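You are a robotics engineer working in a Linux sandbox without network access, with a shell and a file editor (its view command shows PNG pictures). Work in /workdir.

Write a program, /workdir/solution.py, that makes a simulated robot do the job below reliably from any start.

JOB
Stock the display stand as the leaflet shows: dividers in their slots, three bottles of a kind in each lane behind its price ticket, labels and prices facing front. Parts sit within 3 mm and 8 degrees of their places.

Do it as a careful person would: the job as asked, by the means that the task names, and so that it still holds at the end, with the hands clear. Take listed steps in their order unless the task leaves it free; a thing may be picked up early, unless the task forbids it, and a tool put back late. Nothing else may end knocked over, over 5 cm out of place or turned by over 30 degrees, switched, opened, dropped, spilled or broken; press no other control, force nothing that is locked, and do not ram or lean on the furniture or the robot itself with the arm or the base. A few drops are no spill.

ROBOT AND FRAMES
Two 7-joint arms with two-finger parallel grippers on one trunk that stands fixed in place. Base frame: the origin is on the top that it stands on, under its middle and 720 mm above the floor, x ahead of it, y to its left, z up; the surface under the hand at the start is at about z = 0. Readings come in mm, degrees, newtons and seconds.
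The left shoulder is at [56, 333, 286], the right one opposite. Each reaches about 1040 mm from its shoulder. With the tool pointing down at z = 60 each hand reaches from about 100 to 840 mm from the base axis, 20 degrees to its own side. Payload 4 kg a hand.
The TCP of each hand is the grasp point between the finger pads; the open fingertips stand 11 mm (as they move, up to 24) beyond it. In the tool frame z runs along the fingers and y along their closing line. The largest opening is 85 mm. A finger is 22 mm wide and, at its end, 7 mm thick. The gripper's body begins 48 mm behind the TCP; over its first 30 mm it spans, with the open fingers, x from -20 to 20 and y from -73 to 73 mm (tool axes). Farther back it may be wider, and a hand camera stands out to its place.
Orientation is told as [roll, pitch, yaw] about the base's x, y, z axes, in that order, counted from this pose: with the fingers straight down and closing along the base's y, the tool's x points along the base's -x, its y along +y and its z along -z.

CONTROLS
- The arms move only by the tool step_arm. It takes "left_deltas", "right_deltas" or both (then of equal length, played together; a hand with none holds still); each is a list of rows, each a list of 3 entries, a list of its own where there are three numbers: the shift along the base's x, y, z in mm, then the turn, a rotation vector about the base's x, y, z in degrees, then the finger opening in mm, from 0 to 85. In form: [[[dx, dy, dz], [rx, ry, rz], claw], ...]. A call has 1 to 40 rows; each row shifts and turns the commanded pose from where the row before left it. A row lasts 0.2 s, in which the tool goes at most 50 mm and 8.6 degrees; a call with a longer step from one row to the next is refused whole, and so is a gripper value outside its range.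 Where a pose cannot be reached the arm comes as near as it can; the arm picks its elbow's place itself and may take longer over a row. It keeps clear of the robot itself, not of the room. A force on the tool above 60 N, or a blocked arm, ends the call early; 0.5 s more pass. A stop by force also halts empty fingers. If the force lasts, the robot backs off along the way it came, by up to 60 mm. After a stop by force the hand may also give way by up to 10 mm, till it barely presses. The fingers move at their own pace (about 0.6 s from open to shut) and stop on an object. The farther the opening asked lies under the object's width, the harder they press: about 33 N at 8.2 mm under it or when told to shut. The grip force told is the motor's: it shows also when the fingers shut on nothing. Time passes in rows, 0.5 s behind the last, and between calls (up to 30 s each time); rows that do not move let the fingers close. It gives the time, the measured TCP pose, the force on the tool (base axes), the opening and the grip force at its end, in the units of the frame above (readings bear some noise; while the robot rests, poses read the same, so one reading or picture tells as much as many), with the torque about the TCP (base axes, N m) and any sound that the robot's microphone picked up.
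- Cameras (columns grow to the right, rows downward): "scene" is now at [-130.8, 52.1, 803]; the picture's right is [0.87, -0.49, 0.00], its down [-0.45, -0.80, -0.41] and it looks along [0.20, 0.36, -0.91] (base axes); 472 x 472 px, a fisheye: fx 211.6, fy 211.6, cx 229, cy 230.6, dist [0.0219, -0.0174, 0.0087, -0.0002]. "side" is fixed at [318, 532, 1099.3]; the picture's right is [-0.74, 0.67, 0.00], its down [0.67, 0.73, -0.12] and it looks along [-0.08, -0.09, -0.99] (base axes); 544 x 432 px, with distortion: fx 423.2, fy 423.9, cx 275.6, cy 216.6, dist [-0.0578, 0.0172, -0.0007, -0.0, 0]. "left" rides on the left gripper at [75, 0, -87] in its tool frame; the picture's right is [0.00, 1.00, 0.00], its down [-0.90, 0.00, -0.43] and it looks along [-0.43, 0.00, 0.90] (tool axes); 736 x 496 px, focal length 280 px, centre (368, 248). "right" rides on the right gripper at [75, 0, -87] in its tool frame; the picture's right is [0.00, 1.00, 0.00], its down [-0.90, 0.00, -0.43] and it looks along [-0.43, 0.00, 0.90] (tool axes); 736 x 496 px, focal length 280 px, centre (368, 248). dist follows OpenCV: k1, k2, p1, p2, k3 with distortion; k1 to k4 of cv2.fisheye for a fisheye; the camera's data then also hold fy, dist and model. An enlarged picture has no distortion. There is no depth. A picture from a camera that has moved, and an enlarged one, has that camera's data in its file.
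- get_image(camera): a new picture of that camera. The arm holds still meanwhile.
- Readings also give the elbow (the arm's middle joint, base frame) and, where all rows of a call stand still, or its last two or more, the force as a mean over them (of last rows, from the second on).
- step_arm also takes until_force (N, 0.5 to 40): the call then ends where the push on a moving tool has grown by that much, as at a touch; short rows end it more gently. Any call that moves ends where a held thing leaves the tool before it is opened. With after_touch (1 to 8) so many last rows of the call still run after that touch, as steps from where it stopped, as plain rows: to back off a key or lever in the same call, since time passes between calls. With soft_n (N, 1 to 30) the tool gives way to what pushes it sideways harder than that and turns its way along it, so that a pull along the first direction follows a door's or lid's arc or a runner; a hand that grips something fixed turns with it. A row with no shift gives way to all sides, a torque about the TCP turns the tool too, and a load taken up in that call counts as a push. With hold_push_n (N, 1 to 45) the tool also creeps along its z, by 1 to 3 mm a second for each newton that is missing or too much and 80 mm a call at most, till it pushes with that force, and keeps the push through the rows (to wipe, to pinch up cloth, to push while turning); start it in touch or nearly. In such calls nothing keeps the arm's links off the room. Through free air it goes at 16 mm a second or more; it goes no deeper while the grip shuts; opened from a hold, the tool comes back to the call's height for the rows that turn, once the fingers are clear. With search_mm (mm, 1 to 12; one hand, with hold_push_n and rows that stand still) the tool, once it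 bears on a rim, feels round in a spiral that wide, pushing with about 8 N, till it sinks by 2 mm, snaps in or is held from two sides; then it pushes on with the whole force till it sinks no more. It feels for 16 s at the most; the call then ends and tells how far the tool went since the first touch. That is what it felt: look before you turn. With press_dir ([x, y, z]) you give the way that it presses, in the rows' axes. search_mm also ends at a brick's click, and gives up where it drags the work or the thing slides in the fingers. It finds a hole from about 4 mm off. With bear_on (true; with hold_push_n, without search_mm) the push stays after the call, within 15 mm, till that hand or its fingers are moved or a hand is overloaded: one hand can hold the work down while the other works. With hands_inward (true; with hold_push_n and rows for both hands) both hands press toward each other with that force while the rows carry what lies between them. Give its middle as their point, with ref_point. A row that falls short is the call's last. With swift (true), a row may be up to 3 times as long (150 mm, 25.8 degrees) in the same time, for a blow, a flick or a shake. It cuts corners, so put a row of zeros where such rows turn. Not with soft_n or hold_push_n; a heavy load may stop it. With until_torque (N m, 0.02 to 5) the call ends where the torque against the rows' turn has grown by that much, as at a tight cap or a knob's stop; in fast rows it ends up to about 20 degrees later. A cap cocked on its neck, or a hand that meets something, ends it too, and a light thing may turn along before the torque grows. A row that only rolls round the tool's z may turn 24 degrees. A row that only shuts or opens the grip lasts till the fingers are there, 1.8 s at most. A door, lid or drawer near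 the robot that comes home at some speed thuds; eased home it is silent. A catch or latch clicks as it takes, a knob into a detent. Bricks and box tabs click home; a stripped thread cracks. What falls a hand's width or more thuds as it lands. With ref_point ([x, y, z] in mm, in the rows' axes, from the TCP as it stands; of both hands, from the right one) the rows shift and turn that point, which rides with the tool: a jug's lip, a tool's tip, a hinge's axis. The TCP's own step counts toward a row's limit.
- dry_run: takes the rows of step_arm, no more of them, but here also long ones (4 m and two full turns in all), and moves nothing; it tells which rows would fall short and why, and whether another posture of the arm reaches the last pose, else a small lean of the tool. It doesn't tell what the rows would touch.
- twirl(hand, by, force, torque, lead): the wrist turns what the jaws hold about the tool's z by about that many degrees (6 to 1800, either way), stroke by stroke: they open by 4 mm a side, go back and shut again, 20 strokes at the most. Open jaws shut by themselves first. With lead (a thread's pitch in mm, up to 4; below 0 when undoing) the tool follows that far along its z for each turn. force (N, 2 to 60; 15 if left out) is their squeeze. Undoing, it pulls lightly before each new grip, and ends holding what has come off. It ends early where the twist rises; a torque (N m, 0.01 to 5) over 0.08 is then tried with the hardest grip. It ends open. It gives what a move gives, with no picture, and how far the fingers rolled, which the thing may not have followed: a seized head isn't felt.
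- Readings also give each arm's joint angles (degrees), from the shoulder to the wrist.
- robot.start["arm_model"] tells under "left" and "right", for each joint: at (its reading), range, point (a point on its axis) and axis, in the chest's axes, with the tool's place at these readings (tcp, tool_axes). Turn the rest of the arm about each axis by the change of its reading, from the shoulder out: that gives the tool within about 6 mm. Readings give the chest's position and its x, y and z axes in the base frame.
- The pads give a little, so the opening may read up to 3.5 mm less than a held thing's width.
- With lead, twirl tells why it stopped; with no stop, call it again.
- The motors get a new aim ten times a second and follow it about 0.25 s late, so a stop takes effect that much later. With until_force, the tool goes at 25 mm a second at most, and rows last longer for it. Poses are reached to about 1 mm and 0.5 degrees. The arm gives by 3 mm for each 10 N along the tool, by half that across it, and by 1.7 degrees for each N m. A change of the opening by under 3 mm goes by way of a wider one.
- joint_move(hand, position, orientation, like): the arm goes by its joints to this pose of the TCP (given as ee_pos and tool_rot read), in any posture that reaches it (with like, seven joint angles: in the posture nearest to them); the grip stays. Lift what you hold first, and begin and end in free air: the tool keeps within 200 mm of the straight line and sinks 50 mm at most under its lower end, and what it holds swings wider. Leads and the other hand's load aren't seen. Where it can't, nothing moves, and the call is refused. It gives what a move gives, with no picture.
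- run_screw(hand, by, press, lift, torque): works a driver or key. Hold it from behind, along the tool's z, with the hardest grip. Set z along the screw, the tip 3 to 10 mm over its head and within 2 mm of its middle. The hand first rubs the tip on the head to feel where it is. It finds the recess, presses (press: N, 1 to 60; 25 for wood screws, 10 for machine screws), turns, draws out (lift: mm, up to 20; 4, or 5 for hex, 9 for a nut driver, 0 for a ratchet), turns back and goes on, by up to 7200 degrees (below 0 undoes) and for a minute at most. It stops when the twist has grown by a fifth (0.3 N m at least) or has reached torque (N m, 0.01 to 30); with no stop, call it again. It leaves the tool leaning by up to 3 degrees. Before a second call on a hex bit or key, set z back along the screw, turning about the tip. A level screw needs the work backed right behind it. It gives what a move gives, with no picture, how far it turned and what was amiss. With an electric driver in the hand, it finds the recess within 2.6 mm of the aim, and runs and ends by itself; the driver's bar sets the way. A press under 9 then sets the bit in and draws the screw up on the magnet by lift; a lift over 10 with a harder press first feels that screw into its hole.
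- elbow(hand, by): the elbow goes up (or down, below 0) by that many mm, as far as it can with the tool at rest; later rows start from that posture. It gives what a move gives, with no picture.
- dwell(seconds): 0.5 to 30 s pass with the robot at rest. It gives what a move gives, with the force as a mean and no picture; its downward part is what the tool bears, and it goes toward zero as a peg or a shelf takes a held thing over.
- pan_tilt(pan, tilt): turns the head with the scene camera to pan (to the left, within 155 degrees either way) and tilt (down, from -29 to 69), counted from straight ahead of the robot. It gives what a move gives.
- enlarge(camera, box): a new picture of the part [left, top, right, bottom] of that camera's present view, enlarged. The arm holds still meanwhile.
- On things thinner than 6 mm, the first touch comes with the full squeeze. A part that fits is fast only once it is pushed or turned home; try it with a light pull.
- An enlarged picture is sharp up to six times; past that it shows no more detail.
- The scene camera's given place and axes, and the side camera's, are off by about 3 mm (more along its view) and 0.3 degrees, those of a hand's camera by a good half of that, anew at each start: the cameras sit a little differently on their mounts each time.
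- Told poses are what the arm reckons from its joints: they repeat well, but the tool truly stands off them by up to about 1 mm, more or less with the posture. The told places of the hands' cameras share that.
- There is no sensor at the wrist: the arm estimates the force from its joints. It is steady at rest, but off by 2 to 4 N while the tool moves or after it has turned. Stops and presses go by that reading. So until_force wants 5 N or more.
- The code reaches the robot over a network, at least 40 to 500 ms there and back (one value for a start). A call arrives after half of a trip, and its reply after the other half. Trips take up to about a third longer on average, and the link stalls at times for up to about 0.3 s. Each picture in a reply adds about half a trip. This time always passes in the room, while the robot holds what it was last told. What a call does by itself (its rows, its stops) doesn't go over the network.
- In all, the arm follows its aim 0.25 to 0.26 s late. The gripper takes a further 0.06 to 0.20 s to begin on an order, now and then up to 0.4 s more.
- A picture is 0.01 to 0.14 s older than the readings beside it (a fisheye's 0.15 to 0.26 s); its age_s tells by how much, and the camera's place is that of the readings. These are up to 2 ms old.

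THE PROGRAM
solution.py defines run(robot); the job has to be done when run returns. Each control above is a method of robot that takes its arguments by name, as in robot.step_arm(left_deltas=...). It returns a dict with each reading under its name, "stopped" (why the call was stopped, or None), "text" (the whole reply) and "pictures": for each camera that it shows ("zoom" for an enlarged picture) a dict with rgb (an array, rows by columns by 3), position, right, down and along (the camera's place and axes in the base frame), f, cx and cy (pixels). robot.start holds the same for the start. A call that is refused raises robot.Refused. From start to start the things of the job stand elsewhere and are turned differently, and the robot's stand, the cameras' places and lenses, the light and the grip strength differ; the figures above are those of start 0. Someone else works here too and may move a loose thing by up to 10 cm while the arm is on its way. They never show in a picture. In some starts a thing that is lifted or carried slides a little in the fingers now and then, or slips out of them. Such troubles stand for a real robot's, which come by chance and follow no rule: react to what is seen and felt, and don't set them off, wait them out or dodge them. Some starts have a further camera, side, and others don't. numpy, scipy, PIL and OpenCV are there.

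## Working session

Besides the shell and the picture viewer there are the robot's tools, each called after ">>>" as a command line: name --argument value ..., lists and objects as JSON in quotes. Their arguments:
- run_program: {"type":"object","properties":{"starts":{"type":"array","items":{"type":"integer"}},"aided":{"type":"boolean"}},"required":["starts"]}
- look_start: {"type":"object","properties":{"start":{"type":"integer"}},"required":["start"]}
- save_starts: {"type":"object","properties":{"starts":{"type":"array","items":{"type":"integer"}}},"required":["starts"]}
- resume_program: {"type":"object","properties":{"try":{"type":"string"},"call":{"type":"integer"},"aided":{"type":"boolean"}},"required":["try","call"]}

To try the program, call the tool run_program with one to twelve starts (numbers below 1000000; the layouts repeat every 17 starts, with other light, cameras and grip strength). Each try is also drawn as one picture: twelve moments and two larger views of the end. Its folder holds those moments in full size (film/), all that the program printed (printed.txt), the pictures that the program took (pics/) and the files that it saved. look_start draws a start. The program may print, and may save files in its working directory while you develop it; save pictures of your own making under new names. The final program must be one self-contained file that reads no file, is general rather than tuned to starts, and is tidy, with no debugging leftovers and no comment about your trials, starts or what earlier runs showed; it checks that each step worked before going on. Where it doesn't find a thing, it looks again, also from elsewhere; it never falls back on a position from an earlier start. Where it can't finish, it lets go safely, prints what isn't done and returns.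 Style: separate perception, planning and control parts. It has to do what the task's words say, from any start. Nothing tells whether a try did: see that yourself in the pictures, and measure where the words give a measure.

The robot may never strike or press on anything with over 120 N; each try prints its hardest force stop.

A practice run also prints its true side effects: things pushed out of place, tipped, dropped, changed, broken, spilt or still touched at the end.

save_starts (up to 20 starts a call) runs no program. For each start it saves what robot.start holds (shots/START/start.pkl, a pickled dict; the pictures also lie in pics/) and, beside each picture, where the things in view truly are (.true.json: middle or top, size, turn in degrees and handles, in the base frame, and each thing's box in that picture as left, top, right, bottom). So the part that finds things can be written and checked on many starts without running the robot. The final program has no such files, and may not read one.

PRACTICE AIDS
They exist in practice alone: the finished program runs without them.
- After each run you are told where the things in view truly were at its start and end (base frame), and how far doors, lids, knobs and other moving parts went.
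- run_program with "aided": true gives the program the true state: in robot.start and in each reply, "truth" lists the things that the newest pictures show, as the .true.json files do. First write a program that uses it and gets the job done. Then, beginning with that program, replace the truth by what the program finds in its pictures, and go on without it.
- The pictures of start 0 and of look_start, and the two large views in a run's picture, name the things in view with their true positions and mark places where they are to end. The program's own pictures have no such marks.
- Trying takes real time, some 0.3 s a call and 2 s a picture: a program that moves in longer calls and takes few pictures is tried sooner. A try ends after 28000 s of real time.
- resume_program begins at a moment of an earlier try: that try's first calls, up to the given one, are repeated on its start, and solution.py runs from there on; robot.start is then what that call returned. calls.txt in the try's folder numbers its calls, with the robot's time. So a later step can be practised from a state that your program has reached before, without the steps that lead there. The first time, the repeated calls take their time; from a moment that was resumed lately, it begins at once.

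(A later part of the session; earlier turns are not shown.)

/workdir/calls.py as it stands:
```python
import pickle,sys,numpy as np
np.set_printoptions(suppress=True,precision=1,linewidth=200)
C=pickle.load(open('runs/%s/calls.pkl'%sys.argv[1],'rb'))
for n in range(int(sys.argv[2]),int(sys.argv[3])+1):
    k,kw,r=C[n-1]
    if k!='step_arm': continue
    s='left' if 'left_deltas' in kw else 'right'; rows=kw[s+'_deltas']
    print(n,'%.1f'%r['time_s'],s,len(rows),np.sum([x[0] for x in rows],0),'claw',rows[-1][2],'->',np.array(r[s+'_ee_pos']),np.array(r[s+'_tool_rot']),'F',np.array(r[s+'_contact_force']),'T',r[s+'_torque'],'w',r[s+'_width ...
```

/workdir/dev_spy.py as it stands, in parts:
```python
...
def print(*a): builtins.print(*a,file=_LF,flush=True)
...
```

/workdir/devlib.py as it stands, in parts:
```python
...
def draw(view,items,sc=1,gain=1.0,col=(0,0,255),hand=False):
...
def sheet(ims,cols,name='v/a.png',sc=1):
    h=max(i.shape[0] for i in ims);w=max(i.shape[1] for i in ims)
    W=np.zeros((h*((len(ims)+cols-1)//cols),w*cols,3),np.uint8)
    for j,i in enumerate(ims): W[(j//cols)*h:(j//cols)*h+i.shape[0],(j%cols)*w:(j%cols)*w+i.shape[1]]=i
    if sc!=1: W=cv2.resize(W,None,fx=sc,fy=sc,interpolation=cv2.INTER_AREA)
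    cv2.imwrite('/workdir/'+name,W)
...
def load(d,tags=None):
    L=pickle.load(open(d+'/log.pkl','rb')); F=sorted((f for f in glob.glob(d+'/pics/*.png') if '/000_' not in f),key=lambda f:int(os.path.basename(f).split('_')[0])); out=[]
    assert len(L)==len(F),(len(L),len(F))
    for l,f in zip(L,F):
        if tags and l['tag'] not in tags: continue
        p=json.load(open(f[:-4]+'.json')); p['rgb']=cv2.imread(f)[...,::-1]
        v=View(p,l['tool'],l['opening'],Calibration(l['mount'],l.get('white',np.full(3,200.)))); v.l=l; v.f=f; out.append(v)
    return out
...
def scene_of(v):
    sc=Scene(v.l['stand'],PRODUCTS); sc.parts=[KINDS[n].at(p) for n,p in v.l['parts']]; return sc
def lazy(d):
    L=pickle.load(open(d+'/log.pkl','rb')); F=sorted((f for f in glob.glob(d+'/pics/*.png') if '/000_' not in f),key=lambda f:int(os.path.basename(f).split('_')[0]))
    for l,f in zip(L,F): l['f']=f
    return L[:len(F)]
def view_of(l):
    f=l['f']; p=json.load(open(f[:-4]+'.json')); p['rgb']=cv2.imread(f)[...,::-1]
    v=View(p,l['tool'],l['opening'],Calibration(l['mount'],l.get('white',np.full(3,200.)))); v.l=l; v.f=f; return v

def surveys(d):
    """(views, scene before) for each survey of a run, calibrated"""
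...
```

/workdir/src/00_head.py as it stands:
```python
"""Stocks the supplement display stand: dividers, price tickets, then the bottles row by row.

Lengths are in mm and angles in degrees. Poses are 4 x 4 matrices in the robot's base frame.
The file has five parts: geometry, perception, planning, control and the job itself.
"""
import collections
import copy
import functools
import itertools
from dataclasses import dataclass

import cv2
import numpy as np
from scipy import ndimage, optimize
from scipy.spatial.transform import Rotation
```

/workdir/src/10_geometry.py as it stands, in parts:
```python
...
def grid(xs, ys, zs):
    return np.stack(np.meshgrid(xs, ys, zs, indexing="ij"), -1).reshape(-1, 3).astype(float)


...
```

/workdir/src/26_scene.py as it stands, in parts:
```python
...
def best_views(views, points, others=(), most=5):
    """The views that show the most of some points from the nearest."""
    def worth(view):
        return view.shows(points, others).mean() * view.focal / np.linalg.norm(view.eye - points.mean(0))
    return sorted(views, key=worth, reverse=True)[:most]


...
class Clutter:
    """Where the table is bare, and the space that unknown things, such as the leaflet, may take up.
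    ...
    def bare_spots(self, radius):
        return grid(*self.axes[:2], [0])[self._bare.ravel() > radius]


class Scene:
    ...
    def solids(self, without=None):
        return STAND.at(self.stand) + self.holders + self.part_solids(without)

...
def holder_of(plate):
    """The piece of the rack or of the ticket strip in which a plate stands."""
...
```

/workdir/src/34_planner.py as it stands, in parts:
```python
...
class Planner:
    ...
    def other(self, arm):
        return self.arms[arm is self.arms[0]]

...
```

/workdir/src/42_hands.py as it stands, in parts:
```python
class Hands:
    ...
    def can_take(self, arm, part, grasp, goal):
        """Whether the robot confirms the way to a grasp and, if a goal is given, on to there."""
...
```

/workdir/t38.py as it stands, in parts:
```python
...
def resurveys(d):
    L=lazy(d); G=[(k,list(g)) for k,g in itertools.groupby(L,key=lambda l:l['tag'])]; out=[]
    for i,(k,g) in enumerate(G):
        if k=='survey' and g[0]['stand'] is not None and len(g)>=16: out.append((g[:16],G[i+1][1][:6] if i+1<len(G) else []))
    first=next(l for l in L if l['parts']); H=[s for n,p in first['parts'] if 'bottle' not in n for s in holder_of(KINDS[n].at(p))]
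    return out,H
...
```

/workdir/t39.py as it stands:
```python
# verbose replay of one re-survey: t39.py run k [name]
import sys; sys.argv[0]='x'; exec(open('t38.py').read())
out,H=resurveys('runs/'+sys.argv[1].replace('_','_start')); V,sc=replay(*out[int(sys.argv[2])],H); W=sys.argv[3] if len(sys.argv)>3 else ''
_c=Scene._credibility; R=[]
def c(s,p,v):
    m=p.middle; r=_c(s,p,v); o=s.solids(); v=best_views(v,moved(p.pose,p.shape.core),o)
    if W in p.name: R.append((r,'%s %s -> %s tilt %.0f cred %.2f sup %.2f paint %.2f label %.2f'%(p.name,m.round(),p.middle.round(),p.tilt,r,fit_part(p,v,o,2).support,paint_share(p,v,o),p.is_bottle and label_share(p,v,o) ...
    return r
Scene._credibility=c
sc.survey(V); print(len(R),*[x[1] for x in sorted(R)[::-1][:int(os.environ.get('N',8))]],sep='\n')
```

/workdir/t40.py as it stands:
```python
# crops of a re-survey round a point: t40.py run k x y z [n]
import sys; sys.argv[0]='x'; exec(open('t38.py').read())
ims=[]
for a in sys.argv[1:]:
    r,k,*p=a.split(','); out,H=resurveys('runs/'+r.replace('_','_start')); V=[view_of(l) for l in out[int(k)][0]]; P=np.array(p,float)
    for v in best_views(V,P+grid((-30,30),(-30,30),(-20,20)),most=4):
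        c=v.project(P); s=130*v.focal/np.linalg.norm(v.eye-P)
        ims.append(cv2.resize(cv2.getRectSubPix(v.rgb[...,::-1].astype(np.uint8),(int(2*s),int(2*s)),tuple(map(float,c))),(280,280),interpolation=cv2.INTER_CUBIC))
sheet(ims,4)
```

>>> run_program --starts '[10,11,12,14]' --aided true

```text
start 10: the program ran to its end; ended at 2559 s after 1109 calls; force stops 0; side effects: none; picture: runs/014_start10/film.png
truly, at the start (base frame, mm): display stand middle [286.0, -155.0, 37.0], turned -90.0 degrees; lane divider middle [406.0, -348.0, 30.0], turned -93.0 degrees; lane divider middle [404.0, -384.0, 30.0], turned -93.0 degrees; lane divider middle [402.0, -420.0, 30.0], turned -93.0 degrees; lane divider middle [400.0, -456.0, 30.0], turned -93.0 degrees; price ticket middle [183.0, -335.0, 29.0], turned -81.0 degrees; price ticket middle [197.0, -422.0, 29.0], turned -81.0 degrees; sealed lutein bottle middle [235.0, 49.0, 51.0], turned -17.0 degrees; sealed iron bottle middle [108.0, 0.0, 57.0], turned -139.0 degrees; sealed fish oil bottle middle [133.0, 157.0, 47.0], turned -54.0 degrees; sealed fish oil bottle middle [360.0, 23.0, 47.0], turned -116.0 degrees; sealed lutein bottle middle [253.0, 142.0, 51.0], turned 5.0 degrees; sealed iron bottle middle [331.0, 274.0, 57.0], turned -176.0 degrees; sealed iron bottle middle [448.0, 29.0, 57.0], turned -19.0 degrees; sealed fish oil bottle middle [432.0, 120.0, 47.0], turned -66.0 degrees; sealed lutein bottle middle [425.0, 224.0, 51.0], turned -70.0 degrees
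truly, at the end (base frame, mm): display stand middle [286.0, -155.0, 37.0], turned -90.0 degrees; lane divider middle [291.0, -189.0, 36.0], turned 90.0 degrees; lane divider middle [290.0, -53.0, 36.0], turned -89.0 degrees; lane divider middle [292.0, -257.0, 36.0], turned -90.0 degrees; lane divider middle [291.0, -121.0, 36.0], turned -90.0 degrees; price ticket middle [190.0, -88.0, 35.0], turned -90.0 degrees; price ticket middle [190.0, -156.0, 35.0], turned -90.0 degrees; price ticket middle [191.0, -224.0, 35.0], turned -90.0 degrees; sealed lutein bottle middle [291.0, -156.0, 65.0], turned -89.0 degrees; sealed iron bottle middle [344.0, -87.0, 71.0], turned -89.0 degrees; sealed fish oil bottle middle [235.0, -223.0, 61.0], turned -89.0 degrees; sealed fish oil bottle middle [292.0, -222.0, 61.0], turned -89.0 degrees; sealed lutein bottle middle [344.0, -156.0, 65.0], turned -90.0 degrees; sealed iron bottle middle [236.0, -88.0, 71.0], turned -89.0 degrees; sealed iron bottle middle [289.0, -86.0, 71.0], turned -89.0 degrees; sealed fish oil bottle middle [348.0, -223.0, 61.0], turned -91.0 degrees

start 11: the program crashed; ended at 1933 s after 936 calls; force stops 0; side effects: none; picture: runs/014_start11/film.png
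truly, at the start (base frame, mm): display stand middle [285.0, 362.0, 37.0], turned -91.0 degrees; lane divider middle [393.0, 145.0, 30.0], turned -92.0 degrees; lane divider middle [392.0, 109.0, 30.0], turned -92.0 degrees; lane divider middle [391.0, 73.0, 30.0], turned -92.0 degrees; lane divider middle [390.0, 37.0, 30.0], turned -92.0 degrees; price ticket middle [208.0, 39.0, 29.0], turned -58.0 degrees; price ticket middle [114.0, 187.0, 29.0], turned -58.0 degrees; price ticket middle [161.0, 113.0, 29.0], turned -58.0 degrees; sealed lutein bottle middle [228.0, 557.0, 51.0], turned -29.0 degrees; sealed iron bottle middle [131.0, 608.0, 57.0], turned -18.0 degrees; sealed fish oil bottle middle [222.0, 646.0, 47.0], turned -46.0 degrees; sealed fish oil bottle middle [329.0, 537.0, 47.0], turned -130.0 degrees; sealed lutein bottle middle [370.0, 630.0, 51.0], turned -20.0 degrees; sealed iron bottle middle [326.0, 708.0, 57.0], turned -92.0 degrees; sealed iron bottle middle [439.0, 507.0, 57.0], turned -19.0 degrees; sealed fish oil bottle middle [466.0, 628.0, 47.0], turned 176.0 degrees
truly, at the end (base frame, mm): display stand middle [285.0, 362.0, 37.0], turned -91.0 degrees; lane divider middle [289.0, 328.0, 36.0], turned 89.0 degrees; lane divider middle [289.0, 260.0, 36.0], turned 89.0 degrees; lane divider middle [290.0, 396.0, 36.0], turned -90.0 degrees; lane divider middle [291.0, 464.0, 36.0], turned -91.0 degrees; price ticket middle [190.0, 432.0, 35.0], turned -91.0 degrees; price ticket middle [189.0, 363.0, 35.0], turned -90.0 degrees; price ticket middle [189.0, 296.0, 35.0], turned -90.0 degrees; sealed lutein bottle middle [236.0, 364.0, 65.0], turned -90.0 degrees; sealed iron bottle middle [344.0, 429.0, 71.0], turned -93.0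 degrees; sealed fish oil bottle middle [290.0, 294.0, 61.0], turned -89.0 degrees; sealed fish oil bottle middle [328.0, 537.0, 47.0], turned -129.0 degrees; sealed lutein bottle middle [289.0, 361.0, 65.0], turned -90.0 degrees; sealed iron bottle middle [290.0, 431.0, 71.0], turned -90.0 degrees; sealed iron bottle middle [236.0, 431.0, 71.0], turned -90.0 degrees; sealed fish oil bottle middle [345.0, 294.0, 61.0], turned -91.0 degrees
Traceback (most recent call last):
  File "solution.py", line 2326, in run
    try: Job(Spy(robot)).run(); print('END',stamp())
         ~~~~~~~~~~~~~~~~~~~^^
  File "solution.py", line 2290, in w
    r=f(*a,**k)
  File "solution.py", line 2086, in run
    if self._try(self.free_hands, self.survey, self.stock):
       ~~~~~~~~~^^^^^^^^^^^^^^^^^^^^^^^^^^^^^^^^^^^^^^^^^^
  File "solution.py", line 2354, in _try
    if SAME[-2:]==[True,True]: raise SystemError('no progress')
                               ^^^^^^^^^^^^^^^^^^^^^^^^^^^^^^^^
SystemError: no progress

start 12: the program ran to its end; ended at 1344 s after 774 calls; force stops 0; side effects: none; picture: runs/014_start12/film.png
truly, at the start (base frame, mm): display stand middle [289.0, 106.0, 37.0], turned -90.0 degrees; lane divider middle [367.0, -69.0, 30.0], turned -91.0 degrees; lane divider middle [366.0, -105.0, 30.0], turned -91.0 degrees; lane divider middle [366.0, -141.0, 30.0], turned -91.0 degrees; lane divider middle [365.0, -177.0, 30.0], turned -91.0 degrees; price ticket middle [149.0, -251.0, 29.0], turned -106.0 degrees; price ticket middle [197.0, -82.0, 29.0], turned -106.0 degrees; price ticket middle [173.0, -166.0, 29.0], turned -106.0 degrees; sealed lutein bottle middle [210.0, 292.0, 51.0], turned -55.0 degrees; sealed iron bottle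 middle [185.0, 378.0, 57.0], turned -160.0 degrees; sealed fish oil bottle middle [151.0, 481.0, 47.0], turned -71.0 degrees; sealed fish oil bottle middle [327.0, 289.0, 47.0], turned -131.0 degrees; sealed lutein bottle middle [311.0, 396.0, 51.0], turned 0.0 degrees; sealed iron bottle middle [330.0, 486.0, 57.0], turned -83.0 degrees; sealed iron bottle middle [428.0, 290.0, 57.0], turned -43.0 degrees; sealed fish oil bottle middle [468.0, 379.0, 47.0], turned 179.0 degrees
truly, at the end (base frame, mm): display stand middle [289.0, 106.0, 37.0], turned -90.0 degrees; lane divider middle [293.0, 3.0, 36.0], turned -90.0 degrees; lane divider middle [293.0, 139.0, 36.0], turned -90.0 degrees; lane divider middle [294.0, 208.0, 36.0], turned -90.0 degrees; lane divider middle [293.0, 72.0, 36.0], turned 90.0 degrees; price ticket middle [193.0, 174.0, 35.0], turned -90.0 degrees; price ticket middle [193.0, 106.0, 35.0], turned -90.0 degrees; price ticket middle [193.0, 39.0, 35.0], turned -90.0 degrees; sealed lutein bottle middle [240.0, 105.0, 65.0], turned -88.0 degrees; sealed iron bottle middle [292.0, 174.0, 71.0], turned -90.0 degrees; sealed fish oil bottle middle [236.0, 37.0, 61.0], turned -90.0 degrees; sealed fish oil bottle middle [294.0, 39.0, 61.0], turned -89.0 degrees; sealed lutein bottle middle [293.0, 105.0, 65.0], turned -87.0 degrees; sealed iron bottle middle [238.0, 174.0, 71.0], turned -89.0 degrees; sealed iron bottle middle [345.0, 174.0, 71.0], turned -90.0 degrees; sealed fish oil bottle middle [349.0, 38.0, 61.0], turned -88.0 degrees

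start 14: the program crashed; ended at 856 s after 427 calls; force stops 0; side effects: none; picture: runs/014_start14/film.png
truly, at the start (base frame, mm): display stand middle [298.0, -44.0, 37.0], turned -84.0 degrees; lane divider middle [375.0, -230.0, 30.0], turned -89.0 degrees; lane divider middle [375.0, -266.0, 30.0], turned -89.0 degrees; lane divider middle [376.0, -302.0, 30.0], turned -89.0 degrees; lane divider middle [376.0, -338.0, 30.0], turned -89.0 degrees; price ticket middle [174.0, -397.0, 29.0], turned -105.0 degrees; price ticket middle [219.0, -227.0, 29.0], turned -105.0 degrees; price ticket middle [196.0, -312.0, 29.0], turned -105.0 degrees; sealed lutein bottle middle [225.0, 149.0, 51.0], turned -47.0 degrees; sealed iron bottle middle [135.0, 188.0, 57.0], turned -134.0 degrees; sealed fish oil bottle middle [205.0, 310.0, 47.0], turned -91.0 degrees; sealed fish oil bottle middle [323.0, 140.0, 47.0], turned -125.0 degrees; sealed lutein bottle middle [322.0, 224.0, 51.0], turned -13.0 degrees; sealed iron bottle middle [319.0, 313.0, 57.0], turned -85.0 degrees; sealed iron bottle middle [431.0, 131.0, 57.0], turned -9.0 degrees; sealed fish oil bottle middle [411.0, 231.0, 47.0], turned -165.0 degrees
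truly, at the end (base frame, mm): display stand middle [298.0, -44.0, 37.0], turned -84.0 degrees; lane divider middle [299.0, -9.0, 36.0], turned 96.0 degrees; lane divider middle [291.0, 58.0, 36.0], turned 96.0 degrees; lane divider middle [306.0, -77.0, 36.0], turned 96.0 degrees; lane divider middle [314.0, -145.0, 36.0], turned 96.0 degrees; price ticket middle [195.0, 13.0, 35.0], turned -84.0 degrees; price ticket middle [203.0, -55.0, 35.0], turned -84.0 degrees; price ticket middle [210.0, -121.0, 35.0], turned -84.0 degrees; sealed lutein bottle middle [225.0, 149.0, 51.0], turned -47.0 degrees; sealed iron bottle middle [135.0, 188.0, 57.0], turned -134.0 degrees; sealed fish oil bottle middle [205.0, 310.0, 47.0], turned -91.0 degrees; sealed fish oil bottle middle [323.0, 140.0, 47.0], turned -125.0 degrees; sealed lutein bottle middle [322.0, 224.0, 51.0], turned -13.0 degrees; sealed iron bottle middle [319.0, 313.0, 57.0], turned -85.0 degrees; sealed iron bottle middle [266.0, 27.0, 40.0], turned -84.0 degrees; sealed fish oil bottle middle [411.0, 231.0, 47.0], turned -165.0 degrees
Traceback (most recent call last):
  File "solution.py", line 2326, in run
    try: Job(Spy(robot)).run(); print('END',stamp())
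         ~~~~~~~~~~~~~~~~~~~^^
  File "solution.py", line 2290, in w
    r=f(*a,**k)
  File "solution.py", line 2086, in run
    if self._try(self.free_hands, self.survey, self.stock):
       ~~~~~~~~~^^^^^^^^^^^^^^^^^^^^^^^^^^^^^^^^^^^^^^^^^^
  File "solution.py", line 2354, in _try
    if SAME[-2:]==[True,True]: raise SystemError('no progress')
                               ^^^^^^^^^^^^^^^^^^^^^^^^^^^^^^^^
SystemError: no progress
```

```bash
cd /workdir; cat > sm.sh <<'E'
#!/bin/bash
for r in "$@"; do echo "## $r"; grep -E "^(Setback|surveyed|      |Not done|The stand|END|Trace|   rest|   can_take.*regrasp)" $r/log.txt | sed 's/ cpu[0-9]*//; s/sealed //; s/array//g; s/  */ /g' | cut -c1-${W:-130}; done
E
chmod +x sm.sh; ./sm.sh runs/014_*
```

```text
## runs/014_start10
surveyed [60 139s] []
 can_take True left iron ticket [ 209. -509. 29.] g22 w2/14 lean30 regrasp twist 2.8
 can_take True right iron ticket [398. 59. 282.] g26 w2/14 lean120 regrasp twist 55.2
 can_take True left iron ticket [399. 52. 335.] g19 w2/14 lean0 regrasp twist 27.1
 can_take True right lutein ticket [ 182. -334. 29.] g1 w2/14 lean50 regrasp twist 2.7
 can_take True left lutein ticket [400. -1. 329.] g26 w2/14 lean120 regrasp twist 32.4
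 can_take True right lutein ticket [ 422. -103. 335.] g5 w2/14 lean10 regrasp twist 18.6
Setback: FORCED drop of iron bottle 0.45 at [234. -46. 189.] stand [-110. -53.]
surveyed [418 939s] [] 
 iron bottle [114. 45. 26.] terr [0.1 0. 0. ] yaw -1 tilt 90/90 
 TRUE iron bottle [114.0, 45.0, 26.0] tilt 90
Setback: FORCED drop of iron bottle 0.38 at [392. -33. 213.] stand [-121. 106.]
surveyed [479 1092s] [] 
 iron bottle [439. -98. 26.] terr [-0.3 0.7 0. ] yaw 0 tilt 90/90 
 iron bottle [114. 45. 26.] terr [ 0.1 -0.5 0. ] yaw -0 tilt 90/90 
 TRUE iron bottle [114.0, 45.0, 26.0] tilt 90 
 TRUE iron bottle [439.0, -99.0, 26.0] tilt 90
Setback: FORCED drop of iron bottle 0.59 at [338. 112. 224.] stand [-266. 53.]
surveyed [538 1257s] [] 
 iron bottle [114. 45. 26.] terr [ 0. -0.1 0. ] yaw -0 tilt 90/90 
 lutein bottle [502. 259. 26.] terr [107.4 100.7 -0.5] yaw 12 tilt 90/90 
 iron bottle [397. 158. 26.] terr [1.9 0.4 0. ] yaw 0 tilt 90/90 
 iron bottle [439. -98. 26.] terr [-0.1 0.6 0. ] yaw -0 tilt 90/90 
 TRUE iron bottle [114.0, 45.0, 26.0] tilt 90 
 TRUE iron bottle [395.0, 158.0, 26.0] tilt 90 
 TRUE iron bottle [439.0, -99.0, 26.0] tilt 90
 can_take True right iron bottle [114. 45. 26.] g43 w46/54 lean45 regrasp twist 30.6
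 can_take True right iron bottle [113. 46. 26.] g43 w46/54 lean45 regrasp twist 14.6
 rest [554 1310s] (([ 450., -230., 0.]), ([0., 0., 1.]))
 can_take True right iron bottle [439. -98. 26.] g70 w46/54 lean45 regrasp twist 2.2
 can_take True right iron bottle [438. -99. 26.] g70 w46/54 lean45 regrasp twist 17.7
 rest [662 1514s] (([450., 40., 0.]), ([0., 0., 1.]))
Setback: FORCED drop of lutein bottle 0.78 at [ 289. -136. 249.] stand [-19. 3.]
surveyed [761 1734s] [] 
 lutein bottle [502. 259. 26.] terr [118.3 87.7 -0.5] yaw -168 tilt 90/90 
 lutein bottle [ 259. -172. 76.] terr [-1. 0.4 0.4] yaw 66 tilt 50/49 
 iron bottle [385. 171. 26.] terr [ 0.9 -0.1 0. ] yaw -180 tilt 90/90 
 TRUE lutein bottle [260.0, -172.0, 76.0] tilt 49 
 TRUE iron bottle [384.0, 171.0, 26.0] tilt 90
 can_take True right lutein bottle [ 259. -172. 76.] g5 w41/49 lean15 regrasp twist 3.2
 can_take True right lutein bottle [ 259. -172. 76.] g5 w41/49 lean15 regrasp twist 0.8
 rest [779 1794s] (([ 450., -155., 0.]), ([0., 0., 1.]))
 can_take True left iron bottle [385. 171. 26.] g180 w46/54 lean60 regrasp twist 6.3
 can_take True left iron bottle [385. 171. 26.] g180 w46/54 lean60 regrasp twist 2.7
 rest [869 1974s] (([225., 40., 0.]), ([0., 0., 1.]))
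 can_take True left lutein bottle [502. 259. 26.] g70 w41/49 lean45 regrasp twist 0.5
 can_take True left lutein bottle [502. 259. 26.] g70 w41/49 lean45 regrasp twist 1.6
Setback: the left arm stopped: something is in the way
surveyed [959 2185s] [] 
 lutein bottle [502. 259. 26.] terr [158.3 345.7 -45.5] yaw -128 tilt 90/0
 can_take True left lutein bottle [502. 259. 26.] g70 w41/49 lean45 regrasp twist 3.7
 can_take True left lutein bottle [502. 259. 26.] g70 w41/49 lean45 regrasp twist 0.1
 rest [979 2251s] (([ 450., -155., 0.]), ([0., 0., 1.]))
Setback: the lutein bottle is not where it was
surveyed [1043 2402s] []
The stand is stocked.
END [1109 2559s]
## runs/014_start11
surveyed [59 128s] []
Setback: FORCED drop of iron bottle 0.51 at [336. 549. 238.] stand [-187. 48.]
surveyed [327 620s] [] 
 iron bottle [ 87. 928. 30.] terr [ 0.1 -3.7 4.2] yaw 2 tilt 91/90 
 TRUE iron bottle [87.0, 932.0, 26.0] tilt 90
Setback: FORCED drop of iron bottle 0.71 at [357. 443. 212.] stand [-80. 72.]
surveyed [388 777s] [] 
 lutein bottle [186. 609. 26.] terr [-1.9 -0.2 -0.5] yaw -180 tilt 90/90 
 iron bottle [165. 526. 26.] terr [-1.9 0.7 0. ] yaw 0 tilt 90/90 
 iron bottle [ 98. 923. 40.] terr [11.1 -9.3 14. ] yaw 0 tilt 90/90 
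 TRUE lutein bottle [188.0, 609.0, 26.0] tilt 90 
 TRUE iron bottle [87.0, 932.0, 26.0] tilt 90 
 TRUE iron bottle [167.0, 525.0, 26.0] tilt 90
Setback: FORCED drop of lutein bottle 0.46 at [356. 485. 248.] stand [-123. 70.]
surveyed [473 968s] [] 
 lutein bottle [397. 561. 26.] terr [-1.4 0.7 -0.5] yaw -0 tilt 90/90 
 lutein bottle [186. 609. 26.] terr [-1.7 -0.3 -0.5] yaw -180 tilt 90/90 
 iron bottle [165. 526. 26.] terr [-2.4 0.8 0. ] yaw 0 tilt 90/90 
 iron bottle [ 94. 924. 37.] terr [ 6.9 -8.1 11.2] yaw -9 tilt 81/90 
 TRUE lutein bottle [188.0, 609.0, 26.0] tilt 90 
 TRUE lutein bottle [398.0, 560.0, 26.0] tilt 90 
 TRUE iron bottle [87.0, 932.0, 26.0] tilt 90 
 TRUE iron bottle [167.0, 525.0, 26.0] tilt 90
Setback: FORCED drop of lutein bottle 0.95 at [340. 362. 249.] stand [ 1. 55.]
surveyed [535 1130s] [] 
 lutein bottle [397. 561. 26.] terr [-1.4 0.6 -0.5] yaw -0 tilt 90/90 
 lutein bottle [186. 609. 26.] terr [-1.8 -0.4 -0.5] yaw -180 tilt 90/90 
 iron bottle [165. 526. 26.] terr [-2.1 0.6 0. ] yaw 0 tilt 90/90 
 iron bottle [ 86. 932. 26.] terr [-1.5 0.3 0. ] yaw -1 tilt 90/90 
 TRUE lutein bottle [188.0, 609.0, 26.0] tilt 90 
 TRUE lutein bottle [398.0, 560.0, 26.0] tilt 90 
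 TRUE iron bottle [87.0, 932.0, 26.0] tilt 90 
 TRUE iron bottle [167.0, 525.0, 26.0] tilt 90
Setback: the fish oil bottle is not where it was
surveyed [613 1304s] [] 
 lutein bottle [397. 561. 26.] terr [-1.4 0.9 -0.5] yaw -0 tilt 90/90 
 lutein bottle [186. 609. 26.] terr [-2. -0.1 -0.5] yaw -180 tilt 90/90 
 iron bottle [164. 526. 26.] terr [-2.5 0.8 0. ] yaw 0 tilt 90/90 
 iron bottle [ 86. 932. 26.] terr [-0.7 -0.3 0. ] yaw -0 tilt 90/90 
 TRUE lutein bottle [188.0, 609.0, 26.0] tilt 90 
 TRUE lutein bottle [398.0, 560.0, 26.0] tilt 90 
 TRUE iron bottle [87.0, 932.0, 26.0] tilt 90 
 TRUE iron bottle [167.0, 525.0, 26.0] tilt 90
 can_take True left iron bottle [ 86. 932. 26.] g608 w52/60 lean90 regrasp twist 0.9
 can_take True left iron bottle [ 86. 932. 26.] g608 w52/60 lean90 regrasp twist 27.4
 rest [666 1418s] (([345., 674., 26.]), ([0., 1., 0.]))
 can_take True left iron bottle [345. 730. 26.] g35 w46/54 lean60 regrasp twist 3.8
 can_take True left iron bottle [344. 731. 26.] g35 w46/54 lean60 regrasp twist 6.1
 rest [688 1454s] (([495., 265., 0.]), ([0., 0., 1.]))
 can_take True left lutein bottle [397. 561. 26.] g70 w41/49 lean45 regrasp twist 10.4
 can_take True left lutein bottle [397. 561. 26.] g70 w41/49 lean45 regrasp twist 18.7
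 rest [735 1544s] (([450., 415., 0.]), ([0., 0., 1.]))
 can_take True left iron bottle [164. 526. 26.] g606 w52/60 lean90 regrasp twist 3.1
 can_take True left iron bottle [166. 526. 26.] g606 w52/60 lean90 regrasp twist 11.3
 rest [824 1719s] (([390., 614., 26.]), ([0., 1., 0.]))
 can_take True left iron bottle [390. 670. 26.] g135 w46/54 lean60 regrasp twist 16.4
 can_take True left iron bottle [390. 672. 26.] g135 w46/54 lean60 regrasp twist 3.7
 rest [847 1763s] (([450., 370., 0.]), ([0., 0., 1.]))
 can_take True left lutein bottle [186. 609. 26.] g61 w41/49 lean45 regrasp twist 11.1
 can_take True left lutein bottle [187. 609. 26.] g61 w41/49 lean45 regrasp twist 40.7
 rest [895 1840s] (([480., 355., 0.]), ([0., 0., 1.]))
Setback: the right arm cannot rise: stopped in row 3 (left hand): the arm was blocked (arm near the other arm); the commanded pose
Setback: the right arm cannot rise: out of reach
Setback: the right arm cannot rise: out of reach
Traceback (most recent call last):
## runs/014_start12
surveyed [59 117s] []
 can_take True left iron ticket [ 148. -252. 29.] g6 w2/14 lean0 regrasp twist 2.3
 can_take True right iron ticket [329. 111. 310.] g34 w2/14 lean120 regrasp twist 23.9
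 can_take True left iron ticket [419. 97. 267.] g17 w2/14 lean20 regrasp twist 14.9
Setback: FORCED drop of iron bottle 0.39 at [325. 366. 262.] stand [-262. 35.]
surveyed [440 743s] [] 
 iron bottle [344. 510. 26.] terr [-0. -2.4 0. ] yaw -180 tilt 90/90 
 TRUE iron bottle [344.0, 512.0, 26.0] tilt 90
Setback: the lutein bottle is not where it was
surveyed [538 944s] [] 
 iron bottle [344. 510. 26.] terr [ 0.1 -2.4 0. ] yaw 180 tilt 90/90 
 TRUE iron bottle [344.0, 512.0, 26.0] tilt 90
 can_take True left iron bottle [344. 510. 26.] g162 w46/54 lean60 regrasp twist 2.1
 can_take True left iron bottle [344. 510. 26.] g162 w46/54 lean60 regrasp twist 28.2
 rest [637 1114s] (([465., 70., 0.]), ([0., 0., 1.]))
The stand is stocked.
END [774 1344s]
## runs/014_start14
surveyed [59 115s] []
 can_take False left iron ticket [ 173. -398. 29.] g21 w2/14 lean20 regrasp twist 39.6
 can_take False left iron ticket [ 173. -398. 29.] g5 w2/14 lean10 regrasp twist 39.6
 can_take False left iron ticket [ 173. -398. 29.] g3 w2/14 lean30 regrasp twist 39.6
 can_take False left iron ticket [ 173. -398. 29.] g20 w2/14 lean10 regrasp twist 39.6
 can_take False left iron ticket [ 173. -398. 29.] g22 w2/14 lean30 regrasp twist 39.6
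 can_take True right iron ticket [ 173. -398. 29.] g15 w2/14 lean40 regrasp twist 3.1
 can_take True left iron ticket [383. -36. 285.] g35 w2/14 lean120 regrasp twist 49.1
 can_take True right iron ticket [427. -94. 284.] g6 w2/14 lean0 regrasp twist 18.7
Setback: FORCED drop of iron bottle 0.92 at [348. 31. 214.] stand [-68. 57.]
surveyed [362 692s] [] 
 iron bottle [266. 16. 59.] terr [ -0.4 -11.3 19. ] yaw -0 tilt 88/90 
 TRUE iron bottle [266.0, 27.0, 40.0] tilt 90
 can_take True right iron bottle [266. 16. 59.] g1236 w46/50 lean90 regrasp twist 17.7
Setback: the iron bottle is not where it was
surveyed [413 813s] [] 
 iron bottle [264. 21. 73.] terr [-1.6 -6.5 33.3] yaw -2 tilt 91/90 
 TRUE iron bottle [266.0, 27.0, 40.0] tilt 90
 can_take True left iron bottle [264. 21. 73.] g610 w52/60 lean90 regrasp twist 53.7
 can_take True right iron bottle [262. 10. 76.] g171 w46/54 lean60 regrasp twist 0.1
Setback: the iron bottle is not where it was
Traceback (most recent call last):
```

```bash
cd /workdir
python3 t39.py 014_14 0 'iron b' > o1.txt & python3 t40.py 014_14,0,266,27,40; wait; cat o1.txt; grep -n -B22 -m1 "cannot rise" runs/014_start11/log.txt | cut -c1-190 | tail -16
```

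```text
5
iron bottle [319. 313.  57.] -> [319. 313.  57.] tilt 0 cred 0.54 sup 0.95 paint 0.60 label 0.54
iron bottle [136. 186.  56.] -> [136. 187.  57.] tilt 0 cred 0.48 sup 0.89 paint 0.55 label 0.53
iron bottle [265.  25.  65.] -> [266.  16.  59.] tilt 88 cred 0.21 sup 0.64 paint 0.36 label 0.32
iron bottle [279.  26.  71.] -> [267.  22.  72.] tilt 98 cred 0.20 sup 0.58 paint 0.36 label 0.36
iron bottle [264.  25.  76.] -> [265.  20.  74.] tilt 91 cred 0.19 sup 0.62 paint 0.29 label 0.34
345-   jm 909 left [-88.1, 14.5, 2.9, 76.1, -0.7, 89.5, 77.0]
346-   jm 910 right [48.9, 14.7, -1.0, 75.8, 0.0, 89.6, 6.8]
347-   can_take True right lutein bottle [480. 355.  50.] g195 w41/49 lean30 direct twist 1.0
348-   measure True lutein bottle 1 [ 1.5 -1.8 -0.2] sup 0.72 terr [ 0.7 -0.5 -0.9] yaw -1 tilt 0/0
349-   label 0.1 26
350-   measure True lutein bottle 1 [-0.2 -0.1 -0.1] sup 0.91 terr [ 0.5 -0.6 -1. ] yaw -1 tilt 0/0
351-   label -180.0 0
352-   in hand [-0.1  0.4  0.4] sup 0.97 w 40.3 terr [ 0.8 -0.7 -1. ] yaw -1 tilt 0/1
353-   stand [ 0.5  1.6  0.6 -0.  -0.   0.1] sup 0.87 n360
354-   label -180.0 0
355-   in hand [-0.1  0.2  0.3] sup 0.94 w 40.3 terr [ 1.  -0.5 -0.6] yaw -0 tilt 0/0
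356-   stand [ 0.   0.5  0.3  0.  -0.  -0.1] sup 0.73 n184
357-   release [930 1924s cpu242] [-0.59  0.12 -0.15] [-0.4, -2.2, 0.3]
358-== [933 1928s cpu242] fish oil bottle 15
359-   ! 934 ['right hand out of reach, approached as far as the arm can: row 3 (row 3: the arm would meet the other arm; short by 39.0 mm and 3.', 'stops so far: 1', 'stopped in row 3 (left
360:Setback: the right arm cannot rise: stopped in row 3 (left hand): the arm was blocked (arm near the other arm); the commanded pose is now the measured one
```

View /workdir/v/a.png

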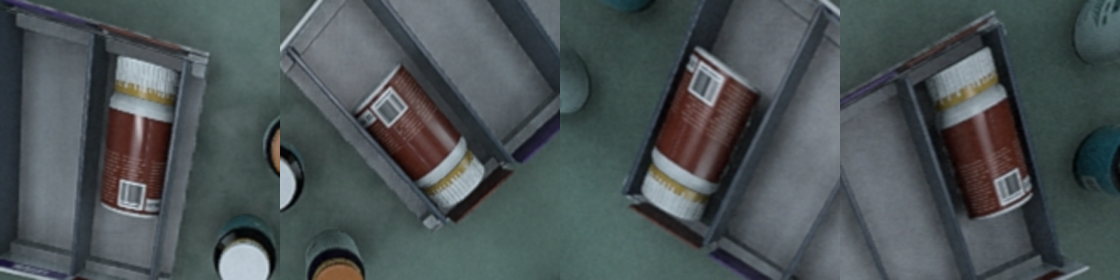

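```bash
cd /workdir && cat > t41.py <<'E'
exec(open('devlib.py').read())
C=pickle.load(open('runs/014_start11/calls.pkl','rb'))
for k,kw,r in C[932:936]:
    print(k,[x[0] for x in kw.get('right_deltas',[])][:5],len(kw.get('right_deltas',[])))
    print('   ',*[(a,r[a]) for a in('right_ee_pos','right_tool_rot','right_joint angles','right_elbow','left_ee_pos','left_elbow')])
print(C[933][2]['text'][:100],[l for l in C[933][2]['text'].split('\n') if 'reach' in l or 'stop' in l])
print([l for l in C[934][2]['text'].split('\n') if 'reach' in l or 'stop' in l])
E
python3 t41.py; sed -n 2,3p src/00_head.py >/dev/null; grep -n -B6 -A1 "something is in the way" runs/014_start10/log.txt | cut -c1-220;  grep -n -B5 "lutein bottle is not where" runs/014_start10/log.txt | cut -c1-200
```

```text
step_arm [[-3.976, -4.003, 9.733], [-3.976, -4.003, 9.733], [-3.976, -4.003, 9.733], [-3.976, -4.003, 9.733]] 4
    ('right_ee_pos', [214.9, 341.9, 159.8]) ('right_tool_rot', [-0.3, 30.1, -135.2]) ('right_joint angles', [99.0, 45.6, 25.7, 77.1, 0.6, 36.0, -39.8]) ('right_elbow', [19.1, -30.1, 578.0]) ('left_ee_pos', [60.0, 749.5, 380.3]) ('left_elbow', [58.0, 436.0, 692.9])
step_arm [[-0.0, -0.0, 2.317], [-11.83, -29.901, 22.978], [-12.396, -29.462, 23.245], [-12.905, -29.037, 23.501], [-13.345, -28.62, 23.766]] 10
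    ('right_ee_pos', [213.5, 338.3, 168.0]) ('right_tool_rot', [0.0, 29.8, -135.1]) ('right_joint angles', [99.1, 44.7, 25.6, 77.1, 0.9, 37.3, -39.8]) ('right_elbow', [18.9, -35.1, 583.1]) ('left_ee_pos', [60.0, 749.6, 380.3]) ('left_elbow', [58.0, 436.0, 692.9])
step_arm [[-0.0, -0.0, 0.0], [-11.786, -29.455, 22.358], [-12.346, -29.025, 22.616], [-12.85, -28.608, 22.865], [-13.285, -28.198, 23.124]] 10
    ('right_ee_pos', [208.4, 323.4, 174.0]) ('right_tool_rot', [0.5, 28.1, -134.9]) ('right_joint angles', [99.1, 43.0, 25.1, 78.2, 0.9, 39.3, -39.1]) ('right_elbow', [20.0, -44.1, 592.0]) ('left_ee_pos', [60.0, 749.5, 380.3]) ('left_elbow', [58.0, 436.0, 692.9])
step_arm [[-0.0, -0.0, 0.0], [-11.441, -27.691, 21.77], [-11.93, -27.29, 22.012], [-12.371, -26.899, 22.249], [-12.752, -26.514, 22.496]] 10
    ('right_ee_pos', [208.1, 323.4, 174.5]) ('right_tool_rot', [0.5, 28.0, -134.9]) ('right_joint angles', [99.1, 42.9, 25.1, 78.3, 0.9, 39.3, -39.1]) ('right_elbow', [20.0, -44.1, 592.0]) ('left_ee_pos', [60.0, 749.5, 380.3]) ('left_elbow', [58.0, 436.0, 692.9])
time_s: 1929.9
left_ee_pos: [60.0, 749.6, 380.3]
left_tool_rot: [0.1, -0.1, -166.2]
left_contact_for ['right hand out of reach, approached as far as the arm can: row 3 (row 3: the arm would meet the other arm; short by 39.0 mm and 3.0 degrees)', 'stops so far: 1', 'stopped in row 3 (left hand): the arm was blocked (arm near the other arm); the commanded pose is now the measured one']
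['right hand out of reach, approached as far as the arm can: row 2 (row 2: the arm would meet the other arm; short by 21.0 mm and 2.0 degrees)', 'stops so far: 1']
354-   can_take True left lutein bottle [502. 259.  26.] g70 w41/49 lean45 regrasp twist 0.5
355-   measure True lutein bottle 1 [-0.8  0.1  0. ] sup 0.82 terr [157.5 345.8 -45.5] yaw -128 tilt 90/0
356-   measure True lutein bottle 2 [0.1 0.3 0. ] sup 0.73 terr [157.6 346.1 -45.5] yaw -128 tilt 90/0
357-   jm 910 left [-10.1, 14.7, 1.6, 75.8, -0.6, 89.6, -36.7]
358-   can_take True left lutein bottle [502. 259.  26.] g70 w41/49 lean45 regrasp twist 1.6
359-   ! 913 ['the left wrist leant on something, up to 28 N']
360:Setback: the left arm stopped: something is in the way
361-   ! 914 ['the left wrist leant on something, up to 28 N']
383-   can_take True left lutein bottle [ 450. -155.   50.] g166 w41/49 lean0 direct twist 15.4
384-   measure True lutein bottle 1 [ 1.2  2.2 -0.2] sup 0.82 terr [107.2   3.2 -14.7] yaw 180 tilt 0/0
385-   label -108.1 15
386-   can_take True left lutein bottle [ 451. -153.   50.] g40 w41/49 lean0 direct twist 49.1
387-   measure False lutein bottle 1 [0. 0. 0.] sup 0.08 terr [107.2   3.2 -14.7] yaw 72 tilt 0/0
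388:Setback: the lutein bottle is not where it was
```

```bash
cd /workdir && python3 calls.py 014_start10 910 914 2>&1 | cut -c1-260 || true; cat > t42.py <<'E'
import sys; sys.argv[0]='x'; exec(open('t38.py').read())
C=pickle.load(open('runs/014_start10/calls.pkl','rb'))
for k,kw,r in C[911:914]: print(k,r.get('left_ee_pos'),r.get('left_tool_rot'),r.get('left_contact_force'),r.get('left_joint angles'))
out,H=resurveys('runs/014_start10'); V=[view_of(l) for l in out[3][0]]
sheet([draw(v,[]) for v in best_views(V,np.array([600,330,100.])+grid((-50,50),(-50,50),(-20,80)),most=3)]+[cv2.imread('runs/014_start10/pics/000_scene.png')],2)
E
python3 t42.py
```

```text
912 2070.9 left 8 [  84.7  -87.7 -218.1] claw 57.625474074356 -> [556.7 321.9 162.2] [ -13.3  -44.  -117.6] F [-4.6 -3.9  0.8] T [0.51, -0.58, -0.33] w 58.2 
913 2075.6 left 19 [  0.9   0.1 -94.8] claw 57.625474074356 -> [559.  322.8  72.5] [ -12.2  -44.  -118.4] F [-0.4  0.6  1. ] T [0.02, -0.05, 0.05] w 58.2 
914 2080.2 left 18 [-269.   200.1  307.5] claw 85.0 -> [287.5 523.2 375.1] [ -0.5  -0.4 -19.7] F [3.  3.6 0.7] T [-0.48, 0.38, 0.11] w 85.1 
step_arm [556.7, 321.9, 162.2] [-13.3, -44.0, -117.6] [-4.6, -3.9, 0.8] [-12.9, 62.9, -1.2, 45.6, -22.5, 110.9, -45.5]
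step_arm [559.0, 322.8, 72.5] [-12.2, -44.0, -118.4] [-0.4, 0.6, 1.0] [-13.0, 69.4, -0.9, 48.0, -21.8, 102.3, -41.2]
step_arm [287.5, 523.2, 375.1] [-0.5, -0.4, -19.7] [3.0, 3.6, 0.7] [-16.9, -2.7, 23.1, 96.5, 0.5, 86.3, -120.4]
```

View /workdir/v/a.png

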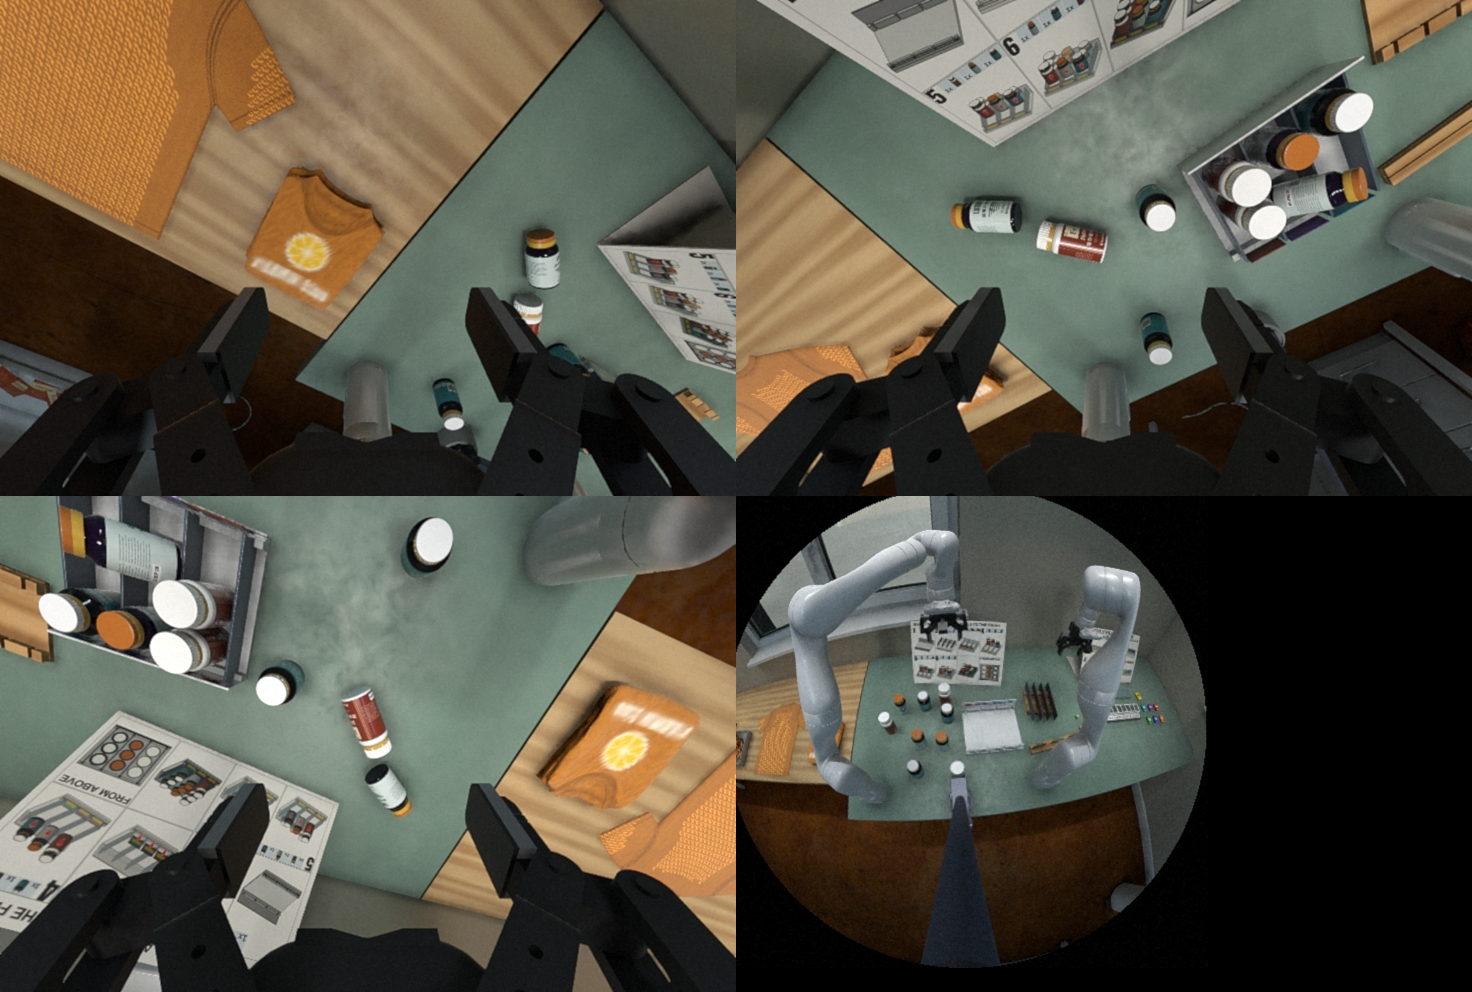

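```bash
cd /workdir && grep -ho "! [0-9]* \[.*" runs/01*/log.txt | sed 's/[0-9.-]\+/N/g' | tr -d "[]'" | tr ',' '\n' | sed 's/^! N//; s/^ *//' | cut -c1-90 | sort | uniq -c | sort -rn | head -24; cat > t43.py <<'E'
exec(open('devlib.py').read())
ims=[]
for d in sys.argv[1:]:
    V=next(surveys(d)); l=next(l for l in lazy(d) if l['parts']); sc=scene_of(view_of(l)); sc.holders=[s for p in sc.parts if not p.is_bottle for s in holder_of(p)]
    c=Clutter(V,sc.solids(),sc.stand); b=c.bare_spots(20); print(d[5:],b.min(0)[:2],b.max(0)[:2],np.percentile(b[:,0],99))
    im=np.dstack([(c._bare>0)*120,(c._bare>50)*160,np.clip((c._room<0).sum(2)*25,0,255)]).astype(np.uint8)[::-1,::-1]
    ims.append(cv2.copyMakeBorder(cv2.resize(im,None,fx=3,fy=3,interpolation=0),2,2,2,2,0,value=(255,255,255)))
sheet(ims,3)
E
python3 t43.py runs/014_* runs/013_start{2,3,5,8,9}
```

```text
    100 "stopped in row N (left hand): the force on the tool changed by as much as was asked; the 
     62 "stopped in row N (right hand): the force on the tool changed by as much as was asked; the
     18 N
      8 the left tool went since the first touch: N
      7 heard: thud
      6 stopped in row N (left hand): the held thing left the tool; the commanded pose is now the 
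      3 stops so far: N
      3 stopped in row N (right hand): the held thing left the tool; the commanded pose is now the
      3 stopped in row N (left hand): it sank and bears again
      3 right hand out of reach
      3 or is held from two sides; the commanded pose is now the measured one
      3 approached as far as the arm can: row N (row N: the arm would meet the other arm; short by
      2 up to N N
      2 the left wrist leant on something
      1 the right tool went since the first touch: N
      1 stopped in row N (left hand): the arm was blocked (arm near the other arm); the commanded 
014_start10 [   0. -800.] [765. 430.] 765.0
014_start11 [   0. -800.] [765. 895.] 765.0
014_start12 [   0. -800.] [765. 685.] 750.0
014_start14 [   0. -800.] [765. 535.] 750.0
013_start2 [   0. -800.] [765. 895.] 765.0
013_start3 [   0. -800.] [765. 895.] 750.0
013_start5 [   0. -800.] [765. 730.] 735.0
013_start8 [   0. -800.] [765. 430.] 765.0
013_start9 [   0. -800.] [720. 580.] 720.0
```

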